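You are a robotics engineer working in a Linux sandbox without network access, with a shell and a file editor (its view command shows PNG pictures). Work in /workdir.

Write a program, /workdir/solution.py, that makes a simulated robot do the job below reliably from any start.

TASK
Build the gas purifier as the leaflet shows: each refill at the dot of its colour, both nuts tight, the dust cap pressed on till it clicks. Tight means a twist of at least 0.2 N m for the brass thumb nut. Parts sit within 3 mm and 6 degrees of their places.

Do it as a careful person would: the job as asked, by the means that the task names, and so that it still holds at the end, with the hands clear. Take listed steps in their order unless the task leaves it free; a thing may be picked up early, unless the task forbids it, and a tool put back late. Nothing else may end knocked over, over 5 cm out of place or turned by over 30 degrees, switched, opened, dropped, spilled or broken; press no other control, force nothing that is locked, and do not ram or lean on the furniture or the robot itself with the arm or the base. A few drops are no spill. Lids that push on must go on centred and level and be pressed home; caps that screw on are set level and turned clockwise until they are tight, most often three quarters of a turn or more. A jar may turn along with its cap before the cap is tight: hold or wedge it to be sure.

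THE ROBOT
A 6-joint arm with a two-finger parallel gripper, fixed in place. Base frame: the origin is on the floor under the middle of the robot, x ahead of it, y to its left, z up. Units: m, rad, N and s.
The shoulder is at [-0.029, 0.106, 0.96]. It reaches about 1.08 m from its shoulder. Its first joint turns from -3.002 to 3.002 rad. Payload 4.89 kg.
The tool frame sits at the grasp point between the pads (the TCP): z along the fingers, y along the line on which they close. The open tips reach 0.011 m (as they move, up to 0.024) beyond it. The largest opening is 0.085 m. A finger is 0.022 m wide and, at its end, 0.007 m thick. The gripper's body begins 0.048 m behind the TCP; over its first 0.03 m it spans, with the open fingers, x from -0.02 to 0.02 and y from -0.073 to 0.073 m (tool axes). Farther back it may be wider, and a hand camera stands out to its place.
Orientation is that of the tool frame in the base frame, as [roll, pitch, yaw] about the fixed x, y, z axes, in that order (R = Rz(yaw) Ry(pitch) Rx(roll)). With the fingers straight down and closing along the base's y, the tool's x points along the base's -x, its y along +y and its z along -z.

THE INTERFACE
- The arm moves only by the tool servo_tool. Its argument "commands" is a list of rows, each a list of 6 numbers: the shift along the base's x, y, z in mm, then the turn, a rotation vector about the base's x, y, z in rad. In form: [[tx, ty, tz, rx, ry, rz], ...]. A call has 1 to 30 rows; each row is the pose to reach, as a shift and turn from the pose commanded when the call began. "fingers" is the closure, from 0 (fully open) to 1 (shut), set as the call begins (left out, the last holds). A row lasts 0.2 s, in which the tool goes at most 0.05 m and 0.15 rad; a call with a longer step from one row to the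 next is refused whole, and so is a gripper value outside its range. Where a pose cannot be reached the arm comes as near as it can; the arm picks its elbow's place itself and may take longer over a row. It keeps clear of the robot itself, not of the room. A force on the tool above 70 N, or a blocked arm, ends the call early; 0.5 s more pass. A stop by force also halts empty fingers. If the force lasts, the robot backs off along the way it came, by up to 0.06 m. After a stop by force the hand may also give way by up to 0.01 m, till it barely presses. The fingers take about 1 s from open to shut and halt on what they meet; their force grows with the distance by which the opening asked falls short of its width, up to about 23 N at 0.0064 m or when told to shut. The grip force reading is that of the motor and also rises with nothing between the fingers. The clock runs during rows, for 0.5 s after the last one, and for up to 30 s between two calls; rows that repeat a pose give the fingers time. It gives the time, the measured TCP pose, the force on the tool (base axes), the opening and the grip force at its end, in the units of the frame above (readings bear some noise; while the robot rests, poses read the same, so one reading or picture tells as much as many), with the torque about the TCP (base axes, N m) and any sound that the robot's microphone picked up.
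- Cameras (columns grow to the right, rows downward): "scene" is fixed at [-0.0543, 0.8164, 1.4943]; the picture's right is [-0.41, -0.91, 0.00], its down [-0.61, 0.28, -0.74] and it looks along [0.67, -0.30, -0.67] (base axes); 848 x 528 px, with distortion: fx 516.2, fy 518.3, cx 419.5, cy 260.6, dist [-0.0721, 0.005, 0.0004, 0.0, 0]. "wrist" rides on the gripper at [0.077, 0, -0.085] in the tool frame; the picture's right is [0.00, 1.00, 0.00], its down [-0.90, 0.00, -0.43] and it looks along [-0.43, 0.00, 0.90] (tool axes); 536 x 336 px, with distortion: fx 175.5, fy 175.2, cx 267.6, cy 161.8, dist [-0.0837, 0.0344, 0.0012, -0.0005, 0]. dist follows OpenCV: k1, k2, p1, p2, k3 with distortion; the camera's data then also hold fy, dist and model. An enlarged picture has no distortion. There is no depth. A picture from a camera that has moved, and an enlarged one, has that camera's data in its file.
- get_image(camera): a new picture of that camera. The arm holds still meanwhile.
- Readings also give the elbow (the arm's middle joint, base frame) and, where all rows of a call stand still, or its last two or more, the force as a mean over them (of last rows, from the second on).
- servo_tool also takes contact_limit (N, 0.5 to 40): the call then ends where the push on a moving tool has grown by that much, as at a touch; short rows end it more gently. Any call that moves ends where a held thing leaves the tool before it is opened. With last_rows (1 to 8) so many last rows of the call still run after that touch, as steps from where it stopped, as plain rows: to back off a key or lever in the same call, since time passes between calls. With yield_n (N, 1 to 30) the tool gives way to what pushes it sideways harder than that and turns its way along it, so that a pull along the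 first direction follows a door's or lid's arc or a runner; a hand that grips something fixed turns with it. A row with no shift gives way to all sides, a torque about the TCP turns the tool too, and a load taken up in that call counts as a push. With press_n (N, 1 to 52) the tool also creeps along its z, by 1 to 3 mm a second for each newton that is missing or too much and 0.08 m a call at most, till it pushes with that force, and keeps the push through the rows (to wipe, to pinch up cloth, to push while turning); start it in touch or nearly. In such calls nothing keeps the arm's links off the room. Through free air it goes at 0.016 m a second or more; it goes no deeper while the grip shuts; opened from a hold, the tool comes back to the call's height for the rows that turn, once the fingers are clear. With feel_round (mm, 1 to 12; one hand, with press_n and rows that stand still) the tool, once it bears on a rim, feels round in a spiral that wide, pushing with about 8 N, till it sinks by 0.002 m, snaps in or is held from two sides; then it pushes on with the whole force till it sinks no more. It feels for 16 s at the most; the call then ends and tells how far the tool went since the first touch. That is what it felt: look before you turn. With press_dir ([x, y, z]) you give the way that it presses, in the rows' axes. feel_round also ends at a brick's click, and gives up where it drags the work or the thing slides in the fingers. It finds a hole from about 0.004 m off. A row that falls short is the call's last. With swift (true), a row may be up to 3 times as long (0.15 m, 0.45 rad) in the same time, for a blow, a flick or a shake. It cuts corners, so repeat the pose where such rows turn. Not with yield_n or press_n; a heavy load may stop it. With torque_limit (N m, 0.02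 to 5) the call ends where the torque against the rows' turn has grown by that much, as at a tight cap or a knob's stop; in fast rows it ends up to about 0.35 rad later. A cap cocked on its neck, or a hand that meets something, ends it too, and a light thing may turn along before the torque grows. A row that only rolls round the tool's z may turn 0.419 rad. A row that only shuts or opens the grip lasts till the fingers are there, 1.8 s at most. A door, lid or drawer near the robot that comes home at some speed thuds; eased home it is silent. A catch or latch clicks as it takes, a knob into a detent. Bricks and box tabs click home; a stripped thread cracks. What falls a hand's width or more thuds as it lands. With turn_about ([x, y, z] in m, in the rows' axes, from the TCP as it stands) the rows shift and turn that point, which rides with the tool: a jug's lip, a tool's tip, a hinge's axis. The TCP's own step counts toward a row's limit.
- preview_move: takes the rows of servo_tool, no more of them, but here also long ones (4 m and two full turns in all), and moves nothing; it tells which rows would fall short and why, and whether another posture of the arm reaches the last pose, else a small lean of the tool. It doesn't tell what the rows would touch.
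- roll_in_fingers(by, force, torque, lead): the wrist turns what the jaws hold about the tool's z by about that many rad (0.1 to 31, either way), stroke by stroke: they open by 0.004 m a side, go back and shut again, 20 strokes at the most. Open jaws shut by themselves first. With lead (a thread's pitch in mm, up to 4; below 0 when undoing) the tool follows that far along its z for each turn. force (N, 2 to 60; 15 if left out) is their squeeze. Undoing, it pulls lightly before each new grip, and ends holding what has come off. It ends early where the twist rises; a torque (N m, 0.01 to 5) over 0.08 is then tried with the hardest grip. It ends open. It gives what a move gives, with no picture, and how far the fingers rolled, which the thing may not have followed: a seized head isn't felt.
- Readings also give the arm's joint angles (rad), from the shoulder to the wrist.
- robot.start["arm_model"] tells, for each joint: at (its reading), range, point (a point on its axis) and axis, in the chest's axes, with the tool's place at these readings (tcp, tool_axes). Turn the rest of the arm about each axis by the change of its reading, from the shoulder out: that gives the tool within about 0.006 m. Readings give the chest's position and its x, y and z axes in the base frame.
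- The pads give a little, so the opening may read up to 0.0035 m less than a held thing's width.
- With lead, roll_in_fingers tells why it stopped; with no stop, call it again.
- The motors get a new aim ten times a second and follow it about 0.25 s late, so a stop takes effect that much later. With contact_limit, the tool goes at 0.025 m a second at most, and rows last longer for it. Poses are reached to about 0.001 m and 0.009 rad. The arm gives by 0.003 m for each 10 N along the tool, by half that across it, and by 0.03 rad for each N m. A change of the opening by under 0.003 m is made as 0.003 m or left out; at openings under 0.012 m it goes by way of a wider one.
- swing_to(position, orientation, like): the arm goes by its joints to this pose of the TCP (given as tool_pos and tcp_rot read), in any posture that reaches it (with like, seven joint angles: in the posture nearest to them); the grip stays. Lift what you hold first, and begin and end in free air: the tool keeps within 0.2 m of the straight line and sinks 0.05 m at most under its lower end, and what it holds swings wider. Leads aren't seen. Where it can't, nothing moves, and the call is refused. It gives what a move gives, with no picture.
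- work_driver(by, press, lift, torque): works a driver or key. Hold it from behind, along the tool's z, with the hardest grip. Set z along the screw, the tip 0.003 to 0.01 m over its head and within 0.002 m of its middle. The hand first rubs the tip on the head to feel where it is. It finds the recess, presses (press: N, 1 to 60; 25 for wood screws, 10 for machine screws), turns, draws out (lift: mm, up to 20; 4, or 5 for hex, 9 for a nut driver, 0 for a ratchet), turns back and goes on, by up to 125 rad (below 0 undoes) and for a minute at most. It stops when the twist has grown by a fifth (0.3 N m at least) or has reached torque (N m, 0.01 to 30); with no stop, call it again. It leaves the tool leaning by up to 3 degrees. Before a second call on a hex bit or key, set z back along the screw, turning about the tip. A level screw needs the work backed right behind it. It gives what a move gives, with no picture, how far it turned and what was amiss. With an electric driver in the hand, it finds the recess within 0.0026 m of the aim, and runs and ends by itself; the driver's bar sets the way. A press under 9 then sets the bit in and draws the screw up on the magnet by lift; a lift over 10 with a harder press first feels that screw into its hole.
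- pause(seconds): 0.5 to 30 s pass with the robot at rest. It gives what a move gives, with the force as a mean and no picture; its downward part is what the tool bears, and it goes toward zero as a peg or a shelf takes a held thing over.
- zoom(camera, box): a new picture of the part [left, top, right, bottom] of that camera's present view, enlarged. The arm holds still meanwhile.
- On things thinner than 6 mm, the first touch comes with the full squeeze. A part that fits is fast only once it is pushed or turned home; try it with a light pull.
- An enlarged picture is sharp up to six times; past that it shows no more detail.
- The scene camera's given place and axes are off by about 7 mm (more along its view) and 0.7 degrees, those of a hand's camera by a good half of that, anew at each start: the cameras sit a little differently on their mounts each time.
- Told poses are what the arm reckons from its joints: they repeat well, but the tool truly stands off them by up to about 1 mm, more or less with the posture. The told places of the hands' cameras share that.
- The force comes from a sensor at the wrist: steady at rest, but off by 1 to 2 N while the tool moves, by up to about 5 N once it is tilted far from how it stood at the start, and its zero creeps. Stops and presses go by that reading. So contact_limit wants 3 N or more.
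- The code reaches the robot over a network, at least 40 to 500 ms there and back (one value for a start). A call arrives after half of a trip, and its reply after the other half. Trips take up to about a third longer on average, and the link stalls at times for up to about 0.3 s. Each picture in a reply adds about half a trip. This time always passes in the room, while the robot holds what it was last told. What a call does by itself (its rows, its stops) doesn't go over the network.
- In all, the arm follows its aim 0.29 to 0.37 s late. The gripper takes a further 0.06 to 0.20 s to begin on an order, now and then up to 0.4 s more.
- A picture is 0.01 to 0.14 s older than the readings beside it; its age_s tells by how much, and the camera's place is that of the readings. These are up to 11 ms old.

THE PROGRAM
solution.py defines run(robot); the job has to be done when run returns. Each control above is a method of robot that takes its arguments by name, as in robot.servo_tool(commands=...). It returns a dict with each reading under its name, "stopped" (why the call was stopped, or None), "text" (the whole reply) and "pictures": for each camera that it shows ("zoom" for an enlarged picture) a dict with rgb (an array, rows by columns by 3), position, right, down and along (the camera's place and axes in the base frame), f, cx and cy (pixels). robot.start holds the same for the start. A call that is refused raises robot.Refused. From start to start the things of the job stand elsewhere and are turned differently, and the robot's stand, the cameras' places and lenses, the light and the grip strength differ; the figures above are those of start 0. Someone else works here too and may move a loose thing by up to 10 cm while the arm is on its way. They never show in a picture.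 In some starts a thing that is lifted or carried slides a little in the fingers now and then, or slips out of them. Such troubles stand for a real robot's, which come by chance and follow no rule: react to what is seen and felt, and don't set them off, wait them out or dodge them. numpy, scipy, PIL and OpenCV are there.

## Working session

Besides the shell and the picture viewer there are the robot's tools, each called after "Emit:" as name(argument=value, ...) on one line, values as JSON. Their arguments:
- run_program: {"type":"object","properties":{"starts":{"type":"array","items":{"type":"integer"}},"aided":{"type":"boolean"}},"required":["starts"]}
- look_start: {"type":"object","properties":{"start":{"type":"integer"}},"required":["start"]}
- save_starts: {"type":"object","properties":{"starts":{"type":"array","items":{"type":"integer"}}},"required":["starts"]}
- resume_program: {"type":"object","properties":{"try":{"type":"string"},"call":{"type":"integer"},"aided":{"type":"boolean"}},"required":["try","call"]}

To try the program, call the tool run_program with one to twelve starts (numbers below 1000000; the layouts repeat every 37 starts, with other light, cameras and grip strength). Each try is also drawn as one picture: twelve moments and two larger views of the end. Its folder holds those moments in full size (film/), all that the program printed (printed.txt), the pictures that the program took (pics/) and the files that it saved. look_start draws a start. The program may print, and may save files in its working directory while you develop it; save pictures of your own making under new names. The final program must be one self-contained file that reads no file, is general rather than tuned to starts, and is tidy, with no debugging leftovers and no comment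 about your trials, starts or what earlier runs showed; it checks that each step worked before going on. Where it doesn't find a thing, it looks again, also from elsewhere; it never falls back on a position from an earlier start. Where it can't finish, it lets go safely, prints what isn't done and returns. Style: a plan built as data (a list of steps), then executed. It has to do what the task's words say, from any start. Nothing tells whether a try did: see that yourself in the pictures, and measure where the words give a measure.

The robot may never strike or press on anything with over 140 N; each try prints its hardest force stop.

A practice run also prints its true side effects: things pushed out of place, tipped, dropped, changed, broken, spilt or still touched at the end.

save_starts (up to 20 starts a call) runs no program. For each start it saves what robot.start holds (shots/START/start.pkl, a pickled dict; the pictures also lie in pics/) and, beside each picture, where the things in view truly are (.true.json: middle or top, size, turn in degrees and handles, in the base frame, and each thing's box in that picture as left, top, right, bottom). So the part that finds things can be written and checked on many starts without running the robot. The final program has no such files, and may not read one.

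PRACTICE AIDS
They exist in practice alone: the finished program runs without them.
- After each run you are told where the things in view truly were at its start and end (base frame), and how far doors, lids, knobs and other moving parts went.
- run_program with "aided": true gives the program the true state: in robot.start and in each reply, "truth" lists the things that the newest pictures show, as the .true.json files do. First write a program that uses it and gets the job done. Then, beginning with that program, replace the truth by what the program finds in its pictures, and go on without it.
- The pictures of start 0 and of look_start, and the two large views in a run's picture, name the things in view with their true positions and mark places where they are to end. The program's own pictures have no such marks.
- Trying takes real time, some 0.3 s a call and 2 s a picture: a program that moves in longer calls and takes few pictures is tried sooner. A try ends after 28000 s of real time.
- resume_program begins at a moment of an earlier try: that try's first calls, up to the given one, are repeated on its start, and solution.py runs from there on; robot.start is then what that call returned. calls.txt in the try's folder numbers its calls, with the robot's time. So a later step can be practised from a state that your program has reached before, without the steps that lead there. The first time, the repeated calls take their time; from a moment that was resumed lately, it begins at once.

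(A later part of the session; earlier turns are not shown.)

```bash
cd /workdir; cat src/10_geometry.py src/20_things.py src/30_arm.py
```

```text
"""Builds the gas purifier in the order of its leaflet.

The job is a list of steps (PLAN). For each step the part is found with the cameras, gripped,
measured in the fingers, set in place by sight and touch, and checked there.
"""
from dataclasses import dataclass, field
from functools import cached_property, lru_cache

import cv2
import numpy as np
from scipy import ndimage
from scipy.spatial import KDTree
from scipy.spatial.transform import Rotation

MM = 0.001
DEG = np.pi / 180
X, Y, Z = np.eye(3)


class Trouble(Exception):
    """An action did not go as it should."""


# ---------------------------------------------------------------------------------------------
# Geometry
# ---------------------------------------------------------------------------------------------

def norm(v):
    return np.sqrt((v * v).sum(-1))


def unit(v):
    return v / (norm(v)[..., None] + 1e-12)


def cross(a, b):
    return a[..., [1, 2, 0]] * b[..., [2, 0, 1]] - a[..., [2, 0, 1]] * b[..., [1, 2, 0]]


def wrap(angle):
    return (angle + np.pi) % (2 * np.pi) - np.pi


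def heading(angle):
    return np.array([np.cos(angle), np.sin(angle), 0.0])


def bearing(v):
    return np.arctan2(v[1], v[0])


def angle_between(a, b):
    return np.arctan2(norm(cross(a, b)), a @ b)


def turn(vector):
    return cv2.Rodrigues(np.asarray(vector, float))[0]


def turn_vector(matrix):
    return Rotation.from_matrix(matrix).as_rotvec()


def swing(a, b):
    """The least turn that takes the direction a to b."""
    axis = cross(a, b)
    if norm(axis) < 1e-9:
        axis = cross(a, X if abs(a[0]) < 0.9 else Y)
    return turn(unit(axis) * angle_between(a, b))


def frame(origin=(0, 0, 0), axes=np.eye(3)):
    pose = np.eye(4)
    pose[:3, :3], pose[:3, 3] = axes, origin
    return pose


def axes_from(x, z):
    x = unit(x - z * (x @ z))
    return np.stack([x, cross(z, x), z], 1)


def inverse(pose):
    return frame(-pose[:3, 3] @ pose[:3, :3], pose[:3, :3].T)


def apply(pose, points):
    return np.asarray(points) @ pose[:3, :3].T + pose[:3, 3]


def shifted(pose, by):
    return frame(pose[:3, 3] + by, pose[:3, :3])


def turned(pose, rotation, about):
    return frame(about + rotation @ (pose[:3, 3] - about), rotation @ pose[:3, :3])


def circle(centre, radius, count=None):
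    """Points and tangents of a circle about the z axis."""
    angle = np.linspace(0, 2 * np.pi, count or int(np.clip(radius / (0.3 * MM), 16, 60)), False)
    cos, sin = np.cos(angle), np.sin(angle)
    return centre + radius * np.stack([cos, sin, 0 * cos], 1), np.stack([-sin, cos, 0 * cos], 1)


def line(start, end):
    """Points and tangents of a straight line."""
    count = int(np.clip(norm(end - start) / (2 * MM), 2, 40))
    points = start + ((np.arange(count) + 0.5) / count)[:, None] * (end - start)
    return points, np.tile(unit(end - start), (count, 1))


def slab(start, step, half):
    """Where the rays start + t * step enter and leave the range from -half to half."""
    step = np.where(np.abs(step) < 1e-9, 1e-9, step)
    a, b = (-half - start) / step, (half - start) / step
    return np.minimum(a, b), np.maximum(a, b)


class Box:
    """A box, given by its ranges in mm, turned about its middle."""

    def __init__(self, x, y, z, rotation=(0, 0, 0)):
        ranges = np.array([x, y, z]) * MM
        self.pose = frame(ranges.mean(1), turn(rotation))
        self.half = np.abs(ranges[:, 1] - ranges[:, 0]) / 2
        self.back = inverse(self.pose)
        self.corners = apply(self.pose, (np.indices((2, 2, 2)).reshape(3, 8).T * 2 - 1) * self.half)

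    def distance(self, points):
        out = np.abs(apply(self.back, points)) - self.half
        return norm(np.maximum(out, 0)) + np.minimum(out.max(-1), 0)

    def blocks(self, points, eye, margin):
        start = apply(self.back, points)
        enter, leave = slab(start, apply(self.back, eye) - start, self.half + margin)
        return np.minimum(leave.min(-1), 1) > np.maximum(enter.max(-1), 0)

    def edges(self, eye):
        return [line(self.corners[a], self.corners[a | bit])
                for a in range(8) for bit in (1, 2, 4) if not a & bit]

    def skin(self, spacing):
        grids = [np.linspace(-h, h, int(np.ceil(2 * h / spacing)) + 1) for h in self.half]
        points = np.stack(np.meshgrid(*grids), -1).reshape(-1, 3)
        return apply(self.pose, points[np.isclose(np.abs(points), self.half).any(1)])


class Tube:
    """An upright cylinder, with a bore or without; sizes in mm."""

    def __init__(self, radius, z, at=(0, 0), bore=0):
        self.radius, self.bore = radius * MM, bore * MM
        self.middle = np.array([*at, (z[0] + z[1]) / 2]) * MM
        self.half = (z[1] - z[0]) / 2 * MM
        self.corners = np.concatenate([circle(self.middle + s * self.half * Z, self.radius, 16)[0]
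                                       for s in (-1, 1)])

    def distance(self, points):
        local = points - self.middle
        out = np.stack([norm(local[..., :2]) - self.radius, np.abs(local[..., 2]) - self.half], -1)
        return norm(np.maximum(out, 0)) + np.minimum(out.max(-1), 0)

    def blocks(self, points, eye, margin):
        start, step = points - self.middle, eye - points
        speed = (step[:, :2] ** 2).sum(1) + 1e-12
        nearest = -(start[:, :2] * step[:, :2]).sum(1) / speed
        miss = norm(start[:, :2] + nearest[:, None] * step[:, :2])

        def within(radius):
            width = np.sqrt(np.maximum(radius ** 2 - miss ** 2, 0) / speed)
            return nearest - width, nearest + width

        enter, leave = slab(start[:, 2], step[:, 2], self.half + margin)
        near, far = within(self.radius + margin)
        enter, leave = np.maximum(np.maximum(enter, near), 0), np.minimum(np.minimum(leave, far), 1)
        near, far = within(max(self.bore - margin, 0) if self.bore else 0)
        return (leave > enter) & ((enter < near) | (leave > far))

    def edges(self, eye):
        ends = [self.middle - self.half * Z, self.middle + self.half * Z]
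        found = [circle(end, r) for end in ends for r in (self.radius, self.bore) if r]
        level = (eye - self.middle) * [1, 1, 0]
        if norm(level) > 1.05 * self.radius:
            for side in (-1, 1):
                angle = bearing(level) + side * np.arccos(self.radius / norm(level))
                found.append(line(*(end + self.radius * heading(angle) for end in ends)))
        return found

    def skin(self, spacing):
        heights = np.linspace(-self.half, self.half, int(np.ceil(2 * self.half / spacing)) + 1)
        count = int(2 * np.pi * self.radius / spacing) + 6
        return np.concatenate([circle(self.middle + z * Z, self.radius, count)[0] for z in heights])



# ---------------------------------------------------------------------------------------------
# The things on the bench
# ---------------------------------------------------------------------------------------------

def ramp(value, low, high):
    return np.clip((value - low) / (high - low), 0, 1)


def hue(angle, spread, weakest, strongest=9):
    """A rule that rates a pixel by the angle and the strength of its redness and blueness."""
    def rule(light, red, blue):
        off, strength = np.abs(wrap(np.arctan2(blue, red) - angle * DEG)) / DEG, np.hypot(red, blue)
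        return (ramp(off, 1.3 * spread, 0.7 * spread) * ramp(strength, 0.7 * weakest, 1.3 * weakest)
                * ramp(strength, 1.15 * strongest, 0.85 * strongest))
    return rule


BLUE, GREEN, TEAL, RED = hue(122, 22, 0.35), hue(215, 20, 0.33), hue(170, 18, 0.35), hue(-6, 18, 0.35)
BRONZE, BRASS, YELLOW = hue(-45, 28, 0.09, 0.42), hue(-70, 16, 0.36, 0.92), hue(-82, 12, 0.82)


def black_tint(light, red, blue):
    return ramp(light, -0.8, -1.15) * ramp(np.hypot(red, blue - 0.07), 0.25, 0.12)


def glass_tint(light, red, blue):
    return ramp(-red - 0.55 * blue, 0.025, 0.075) * ramp(np.hypot(red, blue), 0.3, 0.2)


def steel_tint(light, red, blue):
    return ramp(light, -0.8, -0.4) * ramp(blue, 0.015, 0.045) * ramp(np.hypot(red, blue), 0.2, 0.13)




@dataclass(frozen=True)
class Hold:
    """How a part is gripped from above, in mm and degrees."""
    width: float
    pinch: float            # the height on its axis that lies between the pads
    bite: float             # how far the fingertips reach past that
    tilt: float             # how far the hand may lean
    top: float              # the height at which the fingertips feel its top,
    gap: float = 13         # with this opening between them
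    give: float = 0         # how much wider it is before it is squeezed


@dataclass(eq=False)
class Kind:
    """A sort of thing. Its frame has the origin under its middle and z upward, as it is built in."""
    name: str
    solids: list
    hold: Hold = None
    tint: object = None
    body: tuple = None      # radius and range of the cylinder that bears the tint, in mm
    skirt: float = 0        # how far the thing goes on below that cylinder, in mm
    drawn: list = None
    marks: list = ()
    channels: np.ndarray = field(default_factory=lambda: np.eye(3) / np.sqrt(3))
    clear: bool = False
    either_end: bool = False
    round: bool = True

    @cached_property
    def corners(self):
        return np.concatenate([solid.corners for solid in self.solids])

    @cached_property
    def middle(self):
        return (self.corners.min(0) + self.corners.max(0)) / 2

    @cached_property
    def extent(self):
        return norm(self.corners - self.middle).max()

    @cached_property
    def height(self):
        return self.corners[:, 2].max()

    @cached_property
    def axis(self):
        return Z if self.round else X

    @cached_property
    def centre(self):
        """The middle of the tinted body."""
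        return self.middle + (np.mean(self.body[1:]) * MM - self.middle @ self.axis) * self.axis

    @cached_property
    def skin(self):
        return np.concatenate([solid.skin(5 * MM) for solid in self.solids])

    def distance(self, points):
        return np.min([solid.distance(points) for solid in self.solids], 0)

    def edges(self, eye):
        solids = self.solids if self.drawn is None else self.drawn
        return [edge for solid in solids for edge in solid.edges(eye)] + list(self.marks)


@dataclass(eq=False)
class Thing:
    kind: Kind
    pose: np.ndarray
    built_in: bool = False

    @property
    def middle(self):
        return apply(self.pose, self.kind.middle)

    @property
    def corners(self):
        return apply(self.pose, self.kind.corners)

    @property
    def upright(self):
        return (abs(self.pose[2, 2]) if self.kind.either_end else self.pose[2, 2]) > 0.85

    def near_line(self, other, eye):
        ray = unit(other.middle - eye)
        return norm(cross(self.middle - eye, ray)) < self.kind.extent + other.kind.extent


def rim(x, y, z, radius):
    return circle(np.array([x, y, z]) * MM, radius * MM, 40)


PLATE, BOSS_TOP, SPIGOT_TOP, STUD_TOP = 26, 40, 61, 175
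COLUMNS, ROW, PORT = (-60, 0, 60), 34, (92, 2)
DOTS = np.array([(x, 0, PLATE) for x in COLUMNS]) * MM
POSTS = [solid for x in (-108, 108)
         for solid in (Tube(6, (PLATE, 146), (x, ROW)), Tube(3, (146, STUD_TOP), (x, ROW)))]
BOSSES = [solid for x in COLUMNS for solid in (Tube(13.7, (PLATE, BOSS_TOP - 2), (x, ROW)),
                                               Tube(4, (BOSS_TOP - 2, SPIGOT_TOP), (x, ROW)))]
BASE = Kind("base", [Box((-124, 124), (-12, 74), (0, PLATE)), Tube(6, (PLATE, 42), PORT),
                     Box((-141, -124), (24, 38), (5, 19)), *POSTS, *BOSSES],
            drawn=[], marks=[rim(x, 0, PLATE, 6.75) for x in COLUMNS], round=False)

CAP = Kind("dust cap", [Tube(7.5, (0, 15))], Hold(15, 10, 5, 15, 15, 0), YELLOW, (7.5, 0, 16))
RING = Kind("seal ring", [Tube(20, (0, 5), bore=14.5)], Hold(16, 2.5, 2.3, 0, 5, give=23.5), RED, (20, 0, 5), either_end=True)
HOLDER = Kind("ring holder", [Tube(17, (-7, 0)), Tube(13.5, (0, 4))])
FRIT = Kind("frit", [Tube(12.4, (0, 9), bore=4.2)], Hold(24.5, 5, 3.5, 5, 9), BRONZE, (12.4, 0, 9),
            drawn=[Tube(12.4, (0.8, 8.2), bore=4.2)], either_end=True)
REFILLS = [Kind(f"{colour} refill", [Tube(12, (0, 69)), Tube(10, (69, 72))], Hold(24, 58, 12, 15, 72), tint, (12, 14, 72), 14,
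                drawn=[Tube(12, (0, 14)), Tube(12, (14, 68.7))], marks=[rim(0, 0, 72, 10)])
           for colour, tint in (("blue", BLUE), ("green", GREEN), ("black", black_tint))]
SLEEVE = Kind("sleeve", [Tube(18, (0, 102.5), bore=15)], Hold(35.5, 88, 12, 15, 102, 28), glass_tint, (18, 0, 102.5),
              drawn=[Tube(18, (0.8, 101.7), bore=15.3)], channels=np.array([(0.4, 0.4, 0.4), (-2.2, 3.4, -1.2)]).T,
              clear=True, either_end=True)
HEAD = Kind("sleeve head", [Tube(14, (0, 8)), Tube(18, (8, 20)), Tube(2, (20, 28))], Hold(35.5, 14, 4, 5, 20),
            steel_tint, (18, 8, 20), 3, drawn=[Tube(18, (8, 20))])
BAR = Kind("clamp bar", [Box((-122, 122), (-15, 15), (0, 12))], Hold(30, 6, 4, 0, 12), TEAL, (15, -122, 122),
           marks=[rim(x, 0, 12, 3.5 if abs(x) > 100 else 5) for x in (-108, *COLUMNS, 108)], round=False)
NUT = Kind("thumb nut", [Tube(6, (0, 4)), Tube(14, (4, 14), bore=3.3)], Hold(28, 9, 4, 0, 14), BRASS, (14, 4, 14),
           drawn=[Tube(14, (4, 14), bore=3.3)])

# ---------------------------------------------------------------------------------------------
# The arm and the hand
# ---------------------------------------------------------------------------------------------

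FULL_OPENING = 85 * MM
ROW_SHIFT, ROW_TURN = 48 * MM, 0.145
LINK_RADIUS = 48 * MM
FINGERS_AND_PALM = 11


def fingertip(opening):
    """How far the fingertips reach beyond the TCP."""
    return np.sqrt((57.15 * MM) ** 2 - (opening / 2 - 5.2 * MM) ** 2) - 32.4 * MM


def link(start, end, half_width):
    """A finger's link between two (y, z) points, in mm."""
    start, end = np.array(start), np.array(end)
    (y, z), half = (start + end) / 2, norm(end - start) / 2 + 4
    return Box((-half_width, half_width), (y - half, y + half), (z - 6, z + 6),
               bearing(end - start) * X)


@lru_cache(None)
def hand_solids(opening_mm):
    """The hand in the tool frame: fingers and palm first, then the body and the camera."""
    half, tip = opening_mm / 2, fingertip(opening_mm * MM) / MM
    knuckle_y, knuckle_z = (np.interp(opening_mm, (0, 38, 85), v)
                            for v in ((57, 62, 63.5), (-65, -75, -89)))
    solids = []
    for s in (-1, 1):
        solids += [Box((-11, 11), (s * half, s * (half + 7)), (tip - 38, tip)),
                   Box((-8, 8), (s * (half + 7), s * (half + 13.5)), (tip - 45, tip - 6)),
                   link((s * (half + 7.5), tip - 44), (s * (half + 26), tip - 50), 14),
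                   link((s * (half + 26), tip - 50), (s * knuckle_y, knuckle_z), 14),
                   link((s * 12.7, -79), (s * (half + 7.5), tip - 44), 19)]
    return solids + [Box((-15, 15), (-42, 42), (-103, -50)),
                     Tube(38, (-190, -103)),
                     Box((-55, -31), (-15, 15), (-123, -85)),
                     Box((34, 74), (-6, 6), (-121, -110), -25 * DEG * Y),
                     Box((68, 94), (-14, 14), (-114, -87), -25 * DEG * Y)]


@lru_cache(None)
def hand_corners(opening_mm):
    return np.concatenate([solid.corners for solid in hand_solids(opening_mm)])


class Linkage:
    """The arm's inverse kinematics, in the elbow-up posture in which it starts."""

    def __init__(self, start):
        model = start["arm_model"]
        point, across = np.array(model["point"]), np.array(model["axis"][1])

        def gap(a, b):
            return norm(cross(b - a, across))

        self.root = point[0] + start["chest position"]
        self.upper, self.fore = gap(point[1], point[3]), gap(point[3], point[4])
        self.offset, self.wrist = (point[5] - point[0]) @ across, abs((point[6] - point[5]) @ model["axis"][5])
        self.hand = abs((model["tcp"] - point[5]) @ model["axis"][6])
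        self.roll_limit = model["range"][6][1] - 0.1

    def solve(self, tool):
        """(first joint, last joint, points along the arm), or None where the pose is out of reach."""
        x, z = tool[:3, 0], tool[:3, 2]
        centre = tool[:3, 3] - self.hand * z - self.root
        if norm(centre[:2]) < 0.27:
            return None
        first = bearing(centre) - np.arcsin(self.offset / norm(centre[:2]))
        out, across = heading(first), heading(first + np.pi / 2)
        if abs(z @ across) > 0.9:
            return None
        pivot = unit(cross(z, across))
        wrist = centre - self.wrist * pivot - self.offset * across
        span = norm(wrist)
        last = np.arctan2(-x @ cross(z, pivot), -x @ pivot)
        if not 0.25 < span < self.upper + self.fore - 12 * MM or abs(last) > self.roll_limit:
            return None
        lean = np.arctan2(wrist @ out, wrist[2]) - np.arccos(
            (self.upper ** 2 + span ** 2 - self.fore ** 2) / (2 * self.upper * span))
        elbow = self.upper * (np.sin(lean) * out + np.cos(lean) * Z)
        knee = wrist + self.offset * across
        bones = [(elbow, wrist), (wrist - 0.02 * across, knee), (knee - 0.02 * pivot, centre),
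                 (centre - 0.02 * z, centre + 0.03 * z)]
        points = [a + (b - a) * np.arange(count + 1)[:, None] / count for (a, b), count in zip(bones, (16, 6, 5, 2))]
        return first, last, np.concatenate(points) + self.root

    def blend(self, start, end):
        """The straight way between two poses, as a function; the wrist keeps within its range."""
        leans = [swing(-Z, pose[:3, 2]) for pose in (start, end)]
        spins = [bearing(lean.T @ pose[:3, 0]) for lean, pose in zip(leans, (start, end))]
        spin = wrap(spins[1] - spins[0])
        a, b = self.solve(start), self.solve(end)
        if a and b:
            spin += 2 * np.pi * np.round((b[0] - a[0] - b[1] + a[1] - spin) / (2 * np.pi))
        lean_a, lean_b = (turn_vector(lean) for lean in leans)

        def at(s):
            axes = turn(lean_a + s * (lean_b - lean_a)) @ axes_from(heading(spins[0] + s * spin), -Z)
            return frame(start[:3, 3] + s * (end[:3, 3] - start[:3, 3]), axes)

        return at, norm(end[:3, 3] - start[:3, 3]), np.hypot(spin, norm(lean_b - lean_a)) * 1.05

    def rows(self, way, shift=ROW_SHIFT, rotation=ROW_TURN):
        """Poses along a list of waypoints, a row's length apart at most."""
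        poses = []
        for start, end in zip(way, way[1:]):
            at, length, angle = self.blend(start, end)
            count = int(np.ceil(max(length / shift, angle / rotation) - 1e-6))
            poses += [at(k / count) for k in range(1, count + 1)]
        return poses or way[-1:]


class Arm:
    """Moves the robot and keeps its latest readings."""

    def __init__(self, robot):
        self.robot = robot
        self.linkage = Linkage(robot.start)
        self.clicks = 0
        self.read(robot.start)

    def read(self, reply):
        self.reply = reply
        self.tool = frame(reply["tool_pos"], Rotation.from_euler("xyz", reply["tcp_rot"]).as_matrix())
        self.opening = reply["opening"]
        self.force, self.torque = np.array(reply["contact_force"]), np.array(reply["torque"])
        sounds = " ".join(text for text in reply["text"].splitlines() if text.startswith("heard"))
        self.clicks += "snap" in sounds or "click" in sounds
        log("heard", sounds, only=bool(sounds))
        return reply["stopped"]

    def run_rows(self, poses, opening=None, **options):
        """Goes through the poses; returns why it stopped early, or None."""
        if opening is not None:
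            options["fingers"] = float(np.clip(1 - opening / FULL_OPENING, 0, 1))
        origin = self.tool
        for first in range(0, len(poses), 30):
            batch = poses[first:first + 30]
            commands = [[*((pose - origin)[:3, 3] / MM).tolist(),
                         *turn_vector(pose[:3, :3] @ origin[:3, :3].T).tolist()] for pose in batch]
            stopped = self.read(self.robot.servo_tool(commands=commands, **options))
            if stopped:
                return stopped
            origin = batch[-1]
        return None

    def move(self, *way, shift=ROW_SHIFT, rest=1, **options):
        poses = self.linkage.rows([self.tool, *way], shift)
        return self.run_rows(poses + poses[-1:] * rest, **options)

    def press(self, force, rows=6, circling=0.0, **options):
        """Pushes straight down with that force, on the spot or going round in a circle of that radius."""
        poses = [shifted(self.tool, circling * heading(k * np.pi / 4)) for k in range(rows)] + [self.tool] * 2
        return self.run_rows(poses, press_n=force, press_dir=[0, 0, -1], **options)

    def set_fingers(self, opening):
        return self.run_rows([self.tool], opening)
```

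```bash
cd /workdir; cat src/40_views.py src/45_fitting.py src/50_planning.py
```

```text
# ---------------------------------------------------------------------------------------------
# Pictures
# ---------------------------------------------------------------------------------------------

def camera_pose(picture):
    return frame(picture["position"], np.stack([picture[k] for k in ("right", "down", "along")], 1))


def pick_pixels(image, pixels):
    flat = np.ascontiguousarray(pixels.reshape(-1, 2), np.float32)
    rows = -(-len(flat) // 256)
    grid = np.resize(flat, (rows, 256, 2))
    values = cv2.remap(image, grid, None, cv2.INTER_LINEAR, borderMode=cv2.BORDER_REPLICATE)
    return values.reshape(rows * 256, -1)[:len(flat)].reshape(*pixels.shape[:-1], *image.shape[2:])


class View:
    """A picture without distortion, with the robot's pose at that time."""

    def __init__(self, camera, picture, tool, opening):
        self.camera, self.rgb, self.tool = camera, picture["rgb"], tool
        self.told, self.f = camera_pose(picture), picture["f"]
        if camera.name == "wrist":      # its place is taken from the tool's, by which the arm is steered
            self.told[:3, 3] = tool[:3, 3] - self.told[:3, :3] @ inverse(camera.mount)[:3, 3]
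        self.centre = np.array([picture["cx"], picture["cy"]])
        self.size = np.array(self.rgb.shape[1::-1])
        self.hand = hand_solids(round(opening / MM))
        self.tints = {}

    @property
    def pose(self):
        return self.told @ self.camera.pose

    @property
    def eye(self):
        return self.pose[:3, 3]

    def project(self, points):
        local = apply(inverse(self.pose), points)
        return self.centre + self.f * local[..., :2] / np.maximum(local[..., 2:], 1e-3)

    def rays(self, pixels):
        flat = (pixels - self.centre) / self.f
        return np.concatenate([flat, np.ones_like(flat[..., :1])], -1) @ self.pose[:3, :3].T

    def inside(self, pixels, border=1):
        return ((pixels >= border) & (pixels < self.size - 1 - border)).all(-1)

    def scale(self, point):
        """Pixels for each metre at that point."""
        return self.f / max(apply(inverse(self.pose), point)[2], 0.05)

    @cached_property
    def logs(self):
        return np.log(cv2.GaussianBlur(self.rgb.astype(np.float32), (0, 0), 0.8) + 12)

    @cached_property
    def colours(self):
        """Lightness, redness and blueness, as logarithms and against the bench top."""
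        red, green, blue = cv2.split(self.logs - self.camera.white.astype(np.float32))
        return green, red - green, blue - green

    def tint(self, rule):
        if rule not in self.tints:
            self.tints[rule] = rule(*self.colours).astype(np.float16)
        return self.tints[rule].astype(np.float32)

    @cached_property
    def clear(self):
        """1 where the fingers do not hide the bench."""
        mask = np.ones(self.rgb.shape[:2], np.uint8)
        for solid in self.hand[:FINGERS_AND_PALM]:
            corners = apply(self.tool, solid.corners)
            corners = corners[apply(inverse(self.pose), corners)[:, 2] > 5 * MM]
            if len(corners) > 2:
                hull = cv2.convexHull(np.clip(self.project(corners), -9999, 9999).astype(np.int32))
                cv2.fillConvexPoly(mask, hull, 0)
        return cv2.erode(mask, np.ones((9, 9), np.uint8))

    def shows(self, pixels):
        column, row = np.moveaxis(np.clip(pixels, 0, self.size - 1).astype(int), -1, 0)
        return self.inside(pixels) & (self.clear[row, column] > 0)


class Camera:
    """One of the two cameras. Its pose is how it truly sits against the place that it is told at."""

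    def __init__(self, arm, name):
        self.arm, self.name, self.lens = arm, name, arm.robot.start["pictures"][name]
        self.mount, self.size = camera_pose(self.lens), np.array(self.lens["rgb"].shape[1::-1])
        if name == "wrist":
            self.mount = inverse(arm.tool) @ self.mount
        self.pose = np.eye(4)
        self.balance(self.lens["rgb"])

    def balance(self, *pictures):
        """Takes the bright part of these pictures, which is the bench top, for white."""
        pixels = np.concatenate([rgb[::3, ::3].reshape(-1, 3) for rgb in pictures])
        self.white = np.log(np.median(pixels[pixels[:, 1] >= np.percentile(pixels[:, 1], 70)], 0) + 12.0)

    def shoot(self, points):
        """An enlarged picture that takes in the points."""
        told = self.arm.tool @ self.mount if self.name == "wrist" else self.mount
        local = apply(inverse(told @ self.pose), points)
        flat = local[:, :2] / np.maximum(local[:, 2:], 0.3 * norm(local)[:, None])
        square = np.minimum((flat ** 2).sum(1, keepdims=True), 2)
        flat *= 1 + self.lens["dist"][0] * square + self.lens["dist"][1] * square ** 2
        pixels = np.clip(flat * self.lens["f"] + [self.lens["cx"], self.lens["cy"]], 0, self.size)
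        low, high = pixels.min(0), pixels.max(0)
        return self.crop((low + high) / 2 / self.size, ((high - low) / self.size).max())

    def crop(self, middle, share):
        """An enlarged picture of that share of the field's width."""
        half = self.size * np.clip(share, 1 / 6, 0.98) / 2
        middle = np.clip(middle * self.size, half, self.size - half)
        box = np.rint(np.r_[middle - half, middle + half]).astype(int).tolist()
        return View(self, self.arm.robot.zoom(camera=self.name, box=box)["pictures"]["zoom"],
                    self.arm.tool, self.arm.opening)

    def tool_for(self, eye, side, tilt):
        """The tool's pose with the hand's camera at the eye and on that side, the fingers tilted away from it."""
        axes = axes_from(heading(side), -np.sin(tilt) * heading(side) - np.cos(tilt) * Z)
        return frame(eye - axes @ self.mount[:3, 3], axes)

# ---------------------------------------------------------------------------------------------
# Fitting a thing's edges to pictures
# ---------------------------------------------------------------------------------------------

@dataclass
class Edges:
    """Points on a thing's edges, and where a picture shows them."""
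    view: View
    thing: Thing
    points: np.ndarray
    normals: np.ndarray
    pixels: np.ndarray
    weights: np.ndarray

    def misses(self):
        shown = self.view.project(apply(self.thing.pose, self.points))
        return ((shown - self.pixels) * self.normals).sum(1)


def open_edges(view, thing, others):
    """The points and tangents of the thing's edges that nothing hides in this view."""
    eye = apply(inverse(thing.pose), view.eye)
    points, tangents = (np.concatenate(part) for part in zip(*thing.kind.edges(eye)))
    keep = view.inside(view.project(apply(thing.pose, points)), 4)
    blockers = [(thing.pose, thing.kind.solids, -0.15 * MM),
                (view.tool, view.hand[:FINGERS_AND_PALM], 1.5 * MM)]
    blockers += [(other.pose, other.kind.solids, 0.3 * MM) for other in others
                 if other is not thing and not other.kind.clear and other.near_line(thing, view.eye)]
    for pose, solids, margin in blockers:
        local, local_eye = apply(inverse(pose) @ thing.pose, points), apply(inverse(pose), view.eye)
        for solid in solids:
            keep &= ~solid.blocks(local, local_eye, margin)
    return points[keep], tangents[keep]


def find_edges(view, thing, reach, others=()):
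    """Looks across each edge of the thing, as far as the reach, for the step in the picture."""
    points, tangents = open_edges(view, thing, others)
    if len(points) < 4:
        return None
    pixels = view.project(apply(thing.pose, points))
    along = unit(view.project(apply(thing.pose, points + 0.1 * MM * tangents)) - pixels)
    normals = along[:, ::-1] * [1, -1]
    span = int(np.clip(reach * view.scale(thing.middle), 2, 40))
    steps = np.arange(-span - 2, span + 3.0)
    grid = (pixels[:, None, None] + steps[:, None, None] * normals[:, None, None]
            + np.arange(-3, 3.1, 1.5)[:, None] * along[:, None, None])
    profile = pick_pixels(view.logs, grid).mean(2) @ thing.kind.channels
    slope = norm(profile[:, 2:] - profile[:, :-2])
    inner, offsets = slope[:, 1:-1], steps[2:-2]
    peaks = (inner >= slope[:, :-2]) & (inner >= slope[:, 2:])
    best = np.argmax(peaks * np.minimum(inner, 0.25) * np.exp(-(offsets / span) ** 2), 1)
    row = np.arange(len(best))
    before, top, after = (slope[row, best + k] for k in range(3))
    offset = offsets[best] + np.clip((after - before) / (2 * (2 * top - before - after) + 1e-9), -1, 1)
    return Edges(view, thing, points, normals, pixels + offset[:, None] * normals,
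                 peaks[row, best] * ramp(top, 0.02, 0.12))


@dataclass
class Freedom:
    """How a pose may change in a fit: the spread of three shifts and of three turns about a point."""
    owner: object
    spread: tuple
    about: np.ndarray
    shift_axes: np.ndarray = field(default_factory=lambda: np.eye(3))
    turn_axes: np.ndarray = field(default_factory=lambda: np.eye(3))

    def __post_init__(self):
        self.first, self.free = self.owner.pose, np.flatnonzero(self.spread)

    def set(self, values):
        change = np.zeros(6)
        change[self.free] = values * np.take(self.spread, self.free)
        self.owner.pose = shifted(turned(self.first, turn(self.turn_axes @ change[3:]), self.about),
                                  self.shift_axes @ change[:3])


def solve(misses, freedoms, values, weigh, rounds=3):
    """Weighted least squares over the freedoms; their spreads hold what the data leave open."""
    cuts = np.cumsum([len(freedom.free) for freedom in freedoms])[:-1]

    def at(trial):
        for freedom, part in zip(freedoms, np.split(trial, cuts)):
            freedom.set(part)
        return misses()

    for _ in range(rounds):
        miss = at(values)
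        slopes = np.stack([(at(values + step) - miss) / 1e-3 for step in 1e-3 * np.eye(len(values))], 1)
        weighted = slopes.T * weigh(miss)
        values = values - np.linalg.solve(weighted @ slopes + np.eye(len(values)), weighted @ miss + values)
    at(values)
    return values


def fit(views, things, freedoms, reach, others=()):
    """Lays the things' edges on the pictures; returns the share of them that the pictures bear out."""
    values = np.zeros(sum(len(freedom.free) for freedom in freedoms))
    share = 0.0
    for span in (reach, reach, max(reach / 2, 0.8 * MM), max(reach / 4, 0.7 * MM), 0.6 * MM):
        found = [find_edges(view, thing, span, others) for view in views for thing in things]
        found = [edges for edges in found if edges]
        if not found:
            return 0.0
        weights = np.concatenate([edges.weights for edges in found])
        scales = np.concatenate([np.full(len(e.weights), e.view.scale(e.thing.middle)) for e in found])
        loose = np.maximum(0.4 * span * scales, 0.7)

        def misses():
            return np.concatenate([edges.misses() for edges in found])

        values = solve(misses, freedoms, values,
                       lambda miss: 0.3 * weights / (1 + (miss / loose) ** 2) ** 2 / loose ** 2)
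        share = float(np.mean(weights * (np.abs(misses()) < np.maximum(0.35 * MM * scales, 1.0))))
    return share



# ---------------------------------------------------------------------------------------------
# Choosing grips and ways
# ---------------------------------------------------------------------------------------------

FIELD_CORNER, FIELD_CELL = np.array([-87, -105, -222]) * MM, 3 * MM
PLAY = 5 * MM               # between each open finger and the part
AMPLE = 16 * MM             # more room than this is no better
CARRY_HEIGHT = 0.19         # above the bench top


@lru_cache(None)
def hand_field(opening_mm):
    points = FIELD_CORNER + FIELD_CELL * np.moveaxis(np.indices((74, 71, 94)), 0, -1)
    return np.min([solid.distance(points) for solid in hand_solids(opening_mm)], 0).astype(np.float32)


def hand_distance(opening, points):
    """The distance of points in the tool frame from the hand; exact up to 0.03 m."""
    cells = (points.reshape(-1, 3) - FIELD_CORNER) / FIELD_CELL
    field_ = hand_field(2 * round(opening / MM / 2))
    return ndimage.map_coordinates(field_, cells.T, order=1, mode="nearest").reshape(points.shape[:-1])


def open_width(kind):
    return (kind.hold.width + kind.hold.give) * MM + 2 * PLAY


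def top_grip(kind, tilt=0, higher=0, along=0):
    """The tool's pose in the part's frame, coming from its top; in degrees and mm."""
    hold = kind.hold
    axes = turn(tilt * DEG * Y) @ axes_from(X, -Z)
    pinch = np.array([along, 0, hold.pinch + higher]) * MM
    return frame(pinch - (fingertip(hold.width * MM) - hold.bite * MM) * axes[:, 2], axes)


def side_grip(kind, tilt, pinch, bite):
    """The tool's pose in the part's frame, with the pads' leading corners past its axis by the bite."""
    axes = turn(tilt * DEG * Y) @ axes_from(X, -Z)
    inward = np.sign(axes[0, 2]) * X
    corner = np.array([11 * MM * np.sign(np.round(axes[:, 0] @ inward, 3)), 0, fingertip(kind.hold.width * MM)])
    return frame(pinch * Z + bite * inward - axes @ corner, axes)


def top_grips(kind):
    """Grips from the part's top, each with its cost."""
    if not kind.round:
        return [(top_grip(kind, 0, higher, along), higher + abs(along) / 8)
                for higher in (0, 2.5, 4.5, 6.5) for along in (0, 15, -15, 30, -30)]
    return [(top_grip(kind, tilt, higher * kind.hold.bite), (tilt / 12) ** 2 + 7 * higher)
            for tilt in range(-kind.hold.tilt, kind.hold.tilt + 1, 5) for higher in (0, 0.6)]


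def side_grips(kind, tilts):
    """Grips across the part's side, each with its cost; the first tilt is the best."""
    deepest, length = min(kind.hold.width / 2 - 2.5, 12) * MM, (kind.body[2] - kind.body[1]) * MM
    return [(side_grip(kind, side * tilt, kind.centre[2] + along * length, share * deepest),
             abs(tilt - tilts[0]) / 15 + 4 * abs(along) + 4 * (1 - share))
            for tilt in tilts for side in (-1, 1) for along in (0, 0.2, -0.2) for share in (1, 0.55)]


def spins(kind, pose):
    """The poses that look the same as this one."""
    ends = [pose]
    if kind.either_end:
        ends.append(pose @ frame(kind.height * Z, turn(np.pi * X)))
    if not kind.round:
        return [end @ frame(axes=turn(angle * Z)) for end in ends for angle in (0, np.pi)]
    steep = abs(pose[2, 2]) > 0.85
    first = 0 if steep else bearing(pose[2, :3])
    angles = range(0, 360, 10) if steep else [side + roll for side in (0, 180) for roll in (0, 12, -12, 24, -24)]
    return [end @ frame(axes=turn((first + angle * DEG) * Z)) for end in ends for angle in angles]


def takes(part):
    """The poses from which grips on the part are reckoned. A leaning ring counts as flat, and is taken where it is level."""
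    if part.kind is not RING:
        return spins(part.kind, part.pose)
    flat = frame(np.r_[part.middle[:2], part.corners[:, 2].min()])
    return [pose for pose in spins(RING, flat) if abs(pose[:3, 1] @ part.pose[:3, 2]) < 0.13]


@dataclass
class Carry:
    """One grip on a part, from where it is taken to where it is let go."""
    taken: np.ndarray
    grip: np.ndarray
    left: np.ndarray


class Bench:
    """What stands on the bench, and which poses and ways that leaves free."""

    def __init__(self, linkage, top):
        self.linkage, self.top = linkage, top
        self.things = []
        self.clutter = self.boards = self.holders = self.bare = np.zeros((0, 3))

    def add(self, thing):
        """Takes the thing in, and with it the points that were seen on it."""
        def apart(points, gap):
            return points[thing.kind.distance(apply(inverse(thing.pose), points)) > gap]

        self.things.append(thing)
        self.clutter, self.boards = apart(self.clutter, 13 * MM), apart(self.boards, 0)

    def forget(self, thing):
        self.things = [other for other in self.things if other is not thing]

    def obstacles(self, but=None):
        skins = [apply(thing.pose, thing.kind.skin) for thing in self.things if thing is not but]
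        return KDTree(np.concatenate([self.clutter, self.boards, self.holders, *skins]))

    def loose(self, kind):
        return [thing for thing in self.things if thing.kind is kind and not thing.built_in]

    def put_first(self, part):
        self.things.sort(key=lambda thing: thing is not part)

    def put_last(self, part):
        self.things.sort(key=lambda thing: thing is part)

    def free_places(self, part, tilt=0):
        """Poses of the part, tilted so far, on a few roomy bare spots within easy reach and near it."""
        obstacles, spots, found = self.obstacles(part).data, self.bare, []
        gaps = KDTree(obstacles[obstacles[:, 2] > self.top + 1.5 * BOARD, :2]).query(spots[:, :2])[0]
        costs = (np.maximum(0.1 - gaps, 0) + 0.08 * norm(spots - part.middle)
                 + np.maximum(np.abs(norm((spots - self.linkage.root)[:, :2]) - 0.65) - 0.15, 0))
        for spot in spots[np.argsort(costs)]:
            if len(found) < 4 and all(norm(spot - other) > 0.08 for other in found):
                found.append(spot)
        yaws = range(-60, 61, 20) if tilt else range(0, 360, 20)        # a lying part's top points to the robot
        rows = np.array([(*spot[:2], 0, bearing(self.linkage.root - spot) + yaw * DEG, tilt * DEG)
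                         for spot in found for yaw in yaws])
        poses = [frame(centre - axes @ part.kind.centre, axes)
                 for centre, axes in zip(*resting_poses(part.kind, rows.reshape(-1, 5), self.top))]
        return [same for pose in poses for same in spins(part.kind, pose)] if tilt else poses

    def way_round(self, part):
        """A carry that stands the part upright on a bare spot or, failing that, lays it down there."""
        kind = part.kind
        if not kind.round:
            return self.best_carry(part, top_grips(kind), self.free_places(part))
        return (self.best_carry(part, top_grips(kind) + side_grips(kind, (45, 35, 55, 25, 62)), self.free_places(part))
                or self.best_carry(part, side_grips(kind, (90, 75, 105, 60, 120, 45, 135)), self.free_places(part, 90)))

    def room(self, tool, opening, obstacles, beneath=0.3 * MM):
        """The room that hand and arm have in this pose; what lies farther beneath the hand is no matter."""
        hand, posture = apply(tool, hand_corners(round(opening / MM))), self.linkage.solve(tool)
        low, high = hand.min(0) - [AMPLE, AMPLE, beneath], hand.max(0) + AMPLE
        if low[2] < self.top or not posture:
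            return -1.0
        near = obstacles.data[obstacles.data[:, 2] > low[2]]
        near = near[((near > low) & (near < high)).all(1)]
        arm = obstacles.query(posture[2], distance_upper_bound=LINK_RADIUS + AMPLE)[0]
        return min(hand_distance(opening, apply(inverse(tool), near)).min(initial=AMPLE),
                   np.minimum(arm, posture[2][:, 2] - self.top).min() - LINK_RADIUS)

    def strain(self, tool, opening, obstacles, rise, limit=np.inf):
        """How cramped it is to come to this pose and to leave it, along the fingers and upward."""
        ups = np.linspace(0, rise, int(rise / (22 * MM)) + 2)[:0:-1]
        way = [tool @ frame(-back * MM * Z) for back in (0, 15, 33, 52)]
        way += [shifted(start, up * Z) for start in [tool] + way[-1:] * int(tool[2, 2] > -0.99) for up in ups]
        worst = 0
        for pose in way:
            room = self.room(pose, opening, obstacles)
            worst = max(worst, 10 * (1 - room / AMPLE) ** 2)
            if room < 1.5 * MM or worst >= limit:
                return np.inf
        return worst

    def easiest(self, part, poses, grip, obstacles, limit=np.inf, liking=lambda tool: 0):
        """Of these poses of the part in that grip, the least awkward and its cost, if that is under the limit."""
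        options = [(0.1 * posture[1] ** 2 + 30 * tool[2, 1] ** 2 + liking(tool), pose) for pose in poses
                   if (tool := pose @ grip)[2, 2] < -0.45 and (posture := self.linkage.solve(tool))
                   and abs(posture[1]) < self.linkage.roll_limit - 0.2]
        best = None, np.inf
        for cost, pose in sorted(options, key=lambda pair: pair[0]):
            if cost < limit:
                rise = self.top + CARRY_HEIGHT - apply(pose, part.kind.corners)[:, 2].min()
                cost += self.strain(pose @ grip, open_width(part.kind), obstacles, rise, limit - cost)
            if cost < limit:
                best, limit = (pose, cost), cost
        return best

    def best_carry(self, part, grips, places, liking=lambda tool: 0):
        """The least awkward of the grips with which the part can be taken and left at one of the places."""
        obstacles, best, limit = self.obstacles(part), None, np.inf
        for grip, cost in sorted(grips, key=lambda pair: pair[1]):
            if cost >= limit:
                break
            if hand_distance(open_width(part.kind), apply(inverse(grip), part.kind.skin)).min() < 2 * MM:
                continue
            taken, taking = self.easiest(part, takes(part), grip, obstacles, limit - cost)
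            if taken is not None:
                left, leaving = self.easiest(part, places, grip, obstacles, limit - cost - taking, liking)
                if left is not None:
                    best, limit = Carry(taken, grip, left), cost + taking + leaving
                    best.cost = limit
        return best

    def route(self, start, end, opening, load=None, grip=None):
        """Waypoints up, across and down, as low as leaves room; the load rides in the grip."""
        obstacles = self.obstacles(load)

        def lifted(tool, height):
            points = apply(tool, hand_corners(round(opening / MM)))
            if load:
                points = np.concatenate([points, apply(tool @ inverse(grip), load.kind.corners)])
            return shifted(tool, max(self.top + height - points[:, 2].min(), 0) * Z)

        def room(tool):
            gaps = load.kind.distance(apply(grip @ inverse(tool), obstacles.data)) if load else [1]
            return min(self.room(tool, opening, obstacles, 10 * MM), np.min(gaps))

        tight = [(0, None)]
        for height in CARRY_HEIGHT + np.array([0, 0.04, 0.08, 0.13, -0.04]):
            a, b = lifted(start, height), lifted(end, height)
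            middle = self.linkage.blend(a, b)[0](0.5)
            outward = unit((middle[:3, 3] - self.linkage.root) * [1, 1, 0])
            for way in [a, b], *([a, shifted(middle, by * outward), b] for by in (-0.08, -0.18, 0.12)):
                tight.append((min(map(room, self.linkage.rows(way, 25 * MM, 0.2))), way))
                if tight[-1][0] > 10 * MM:
                    return way + [end]
        way = max(tight, key=lambda pair: pair[0])[1]
        if way is None:
            raise Trouble("there is no free way for the arm")
        return way + [end]
```

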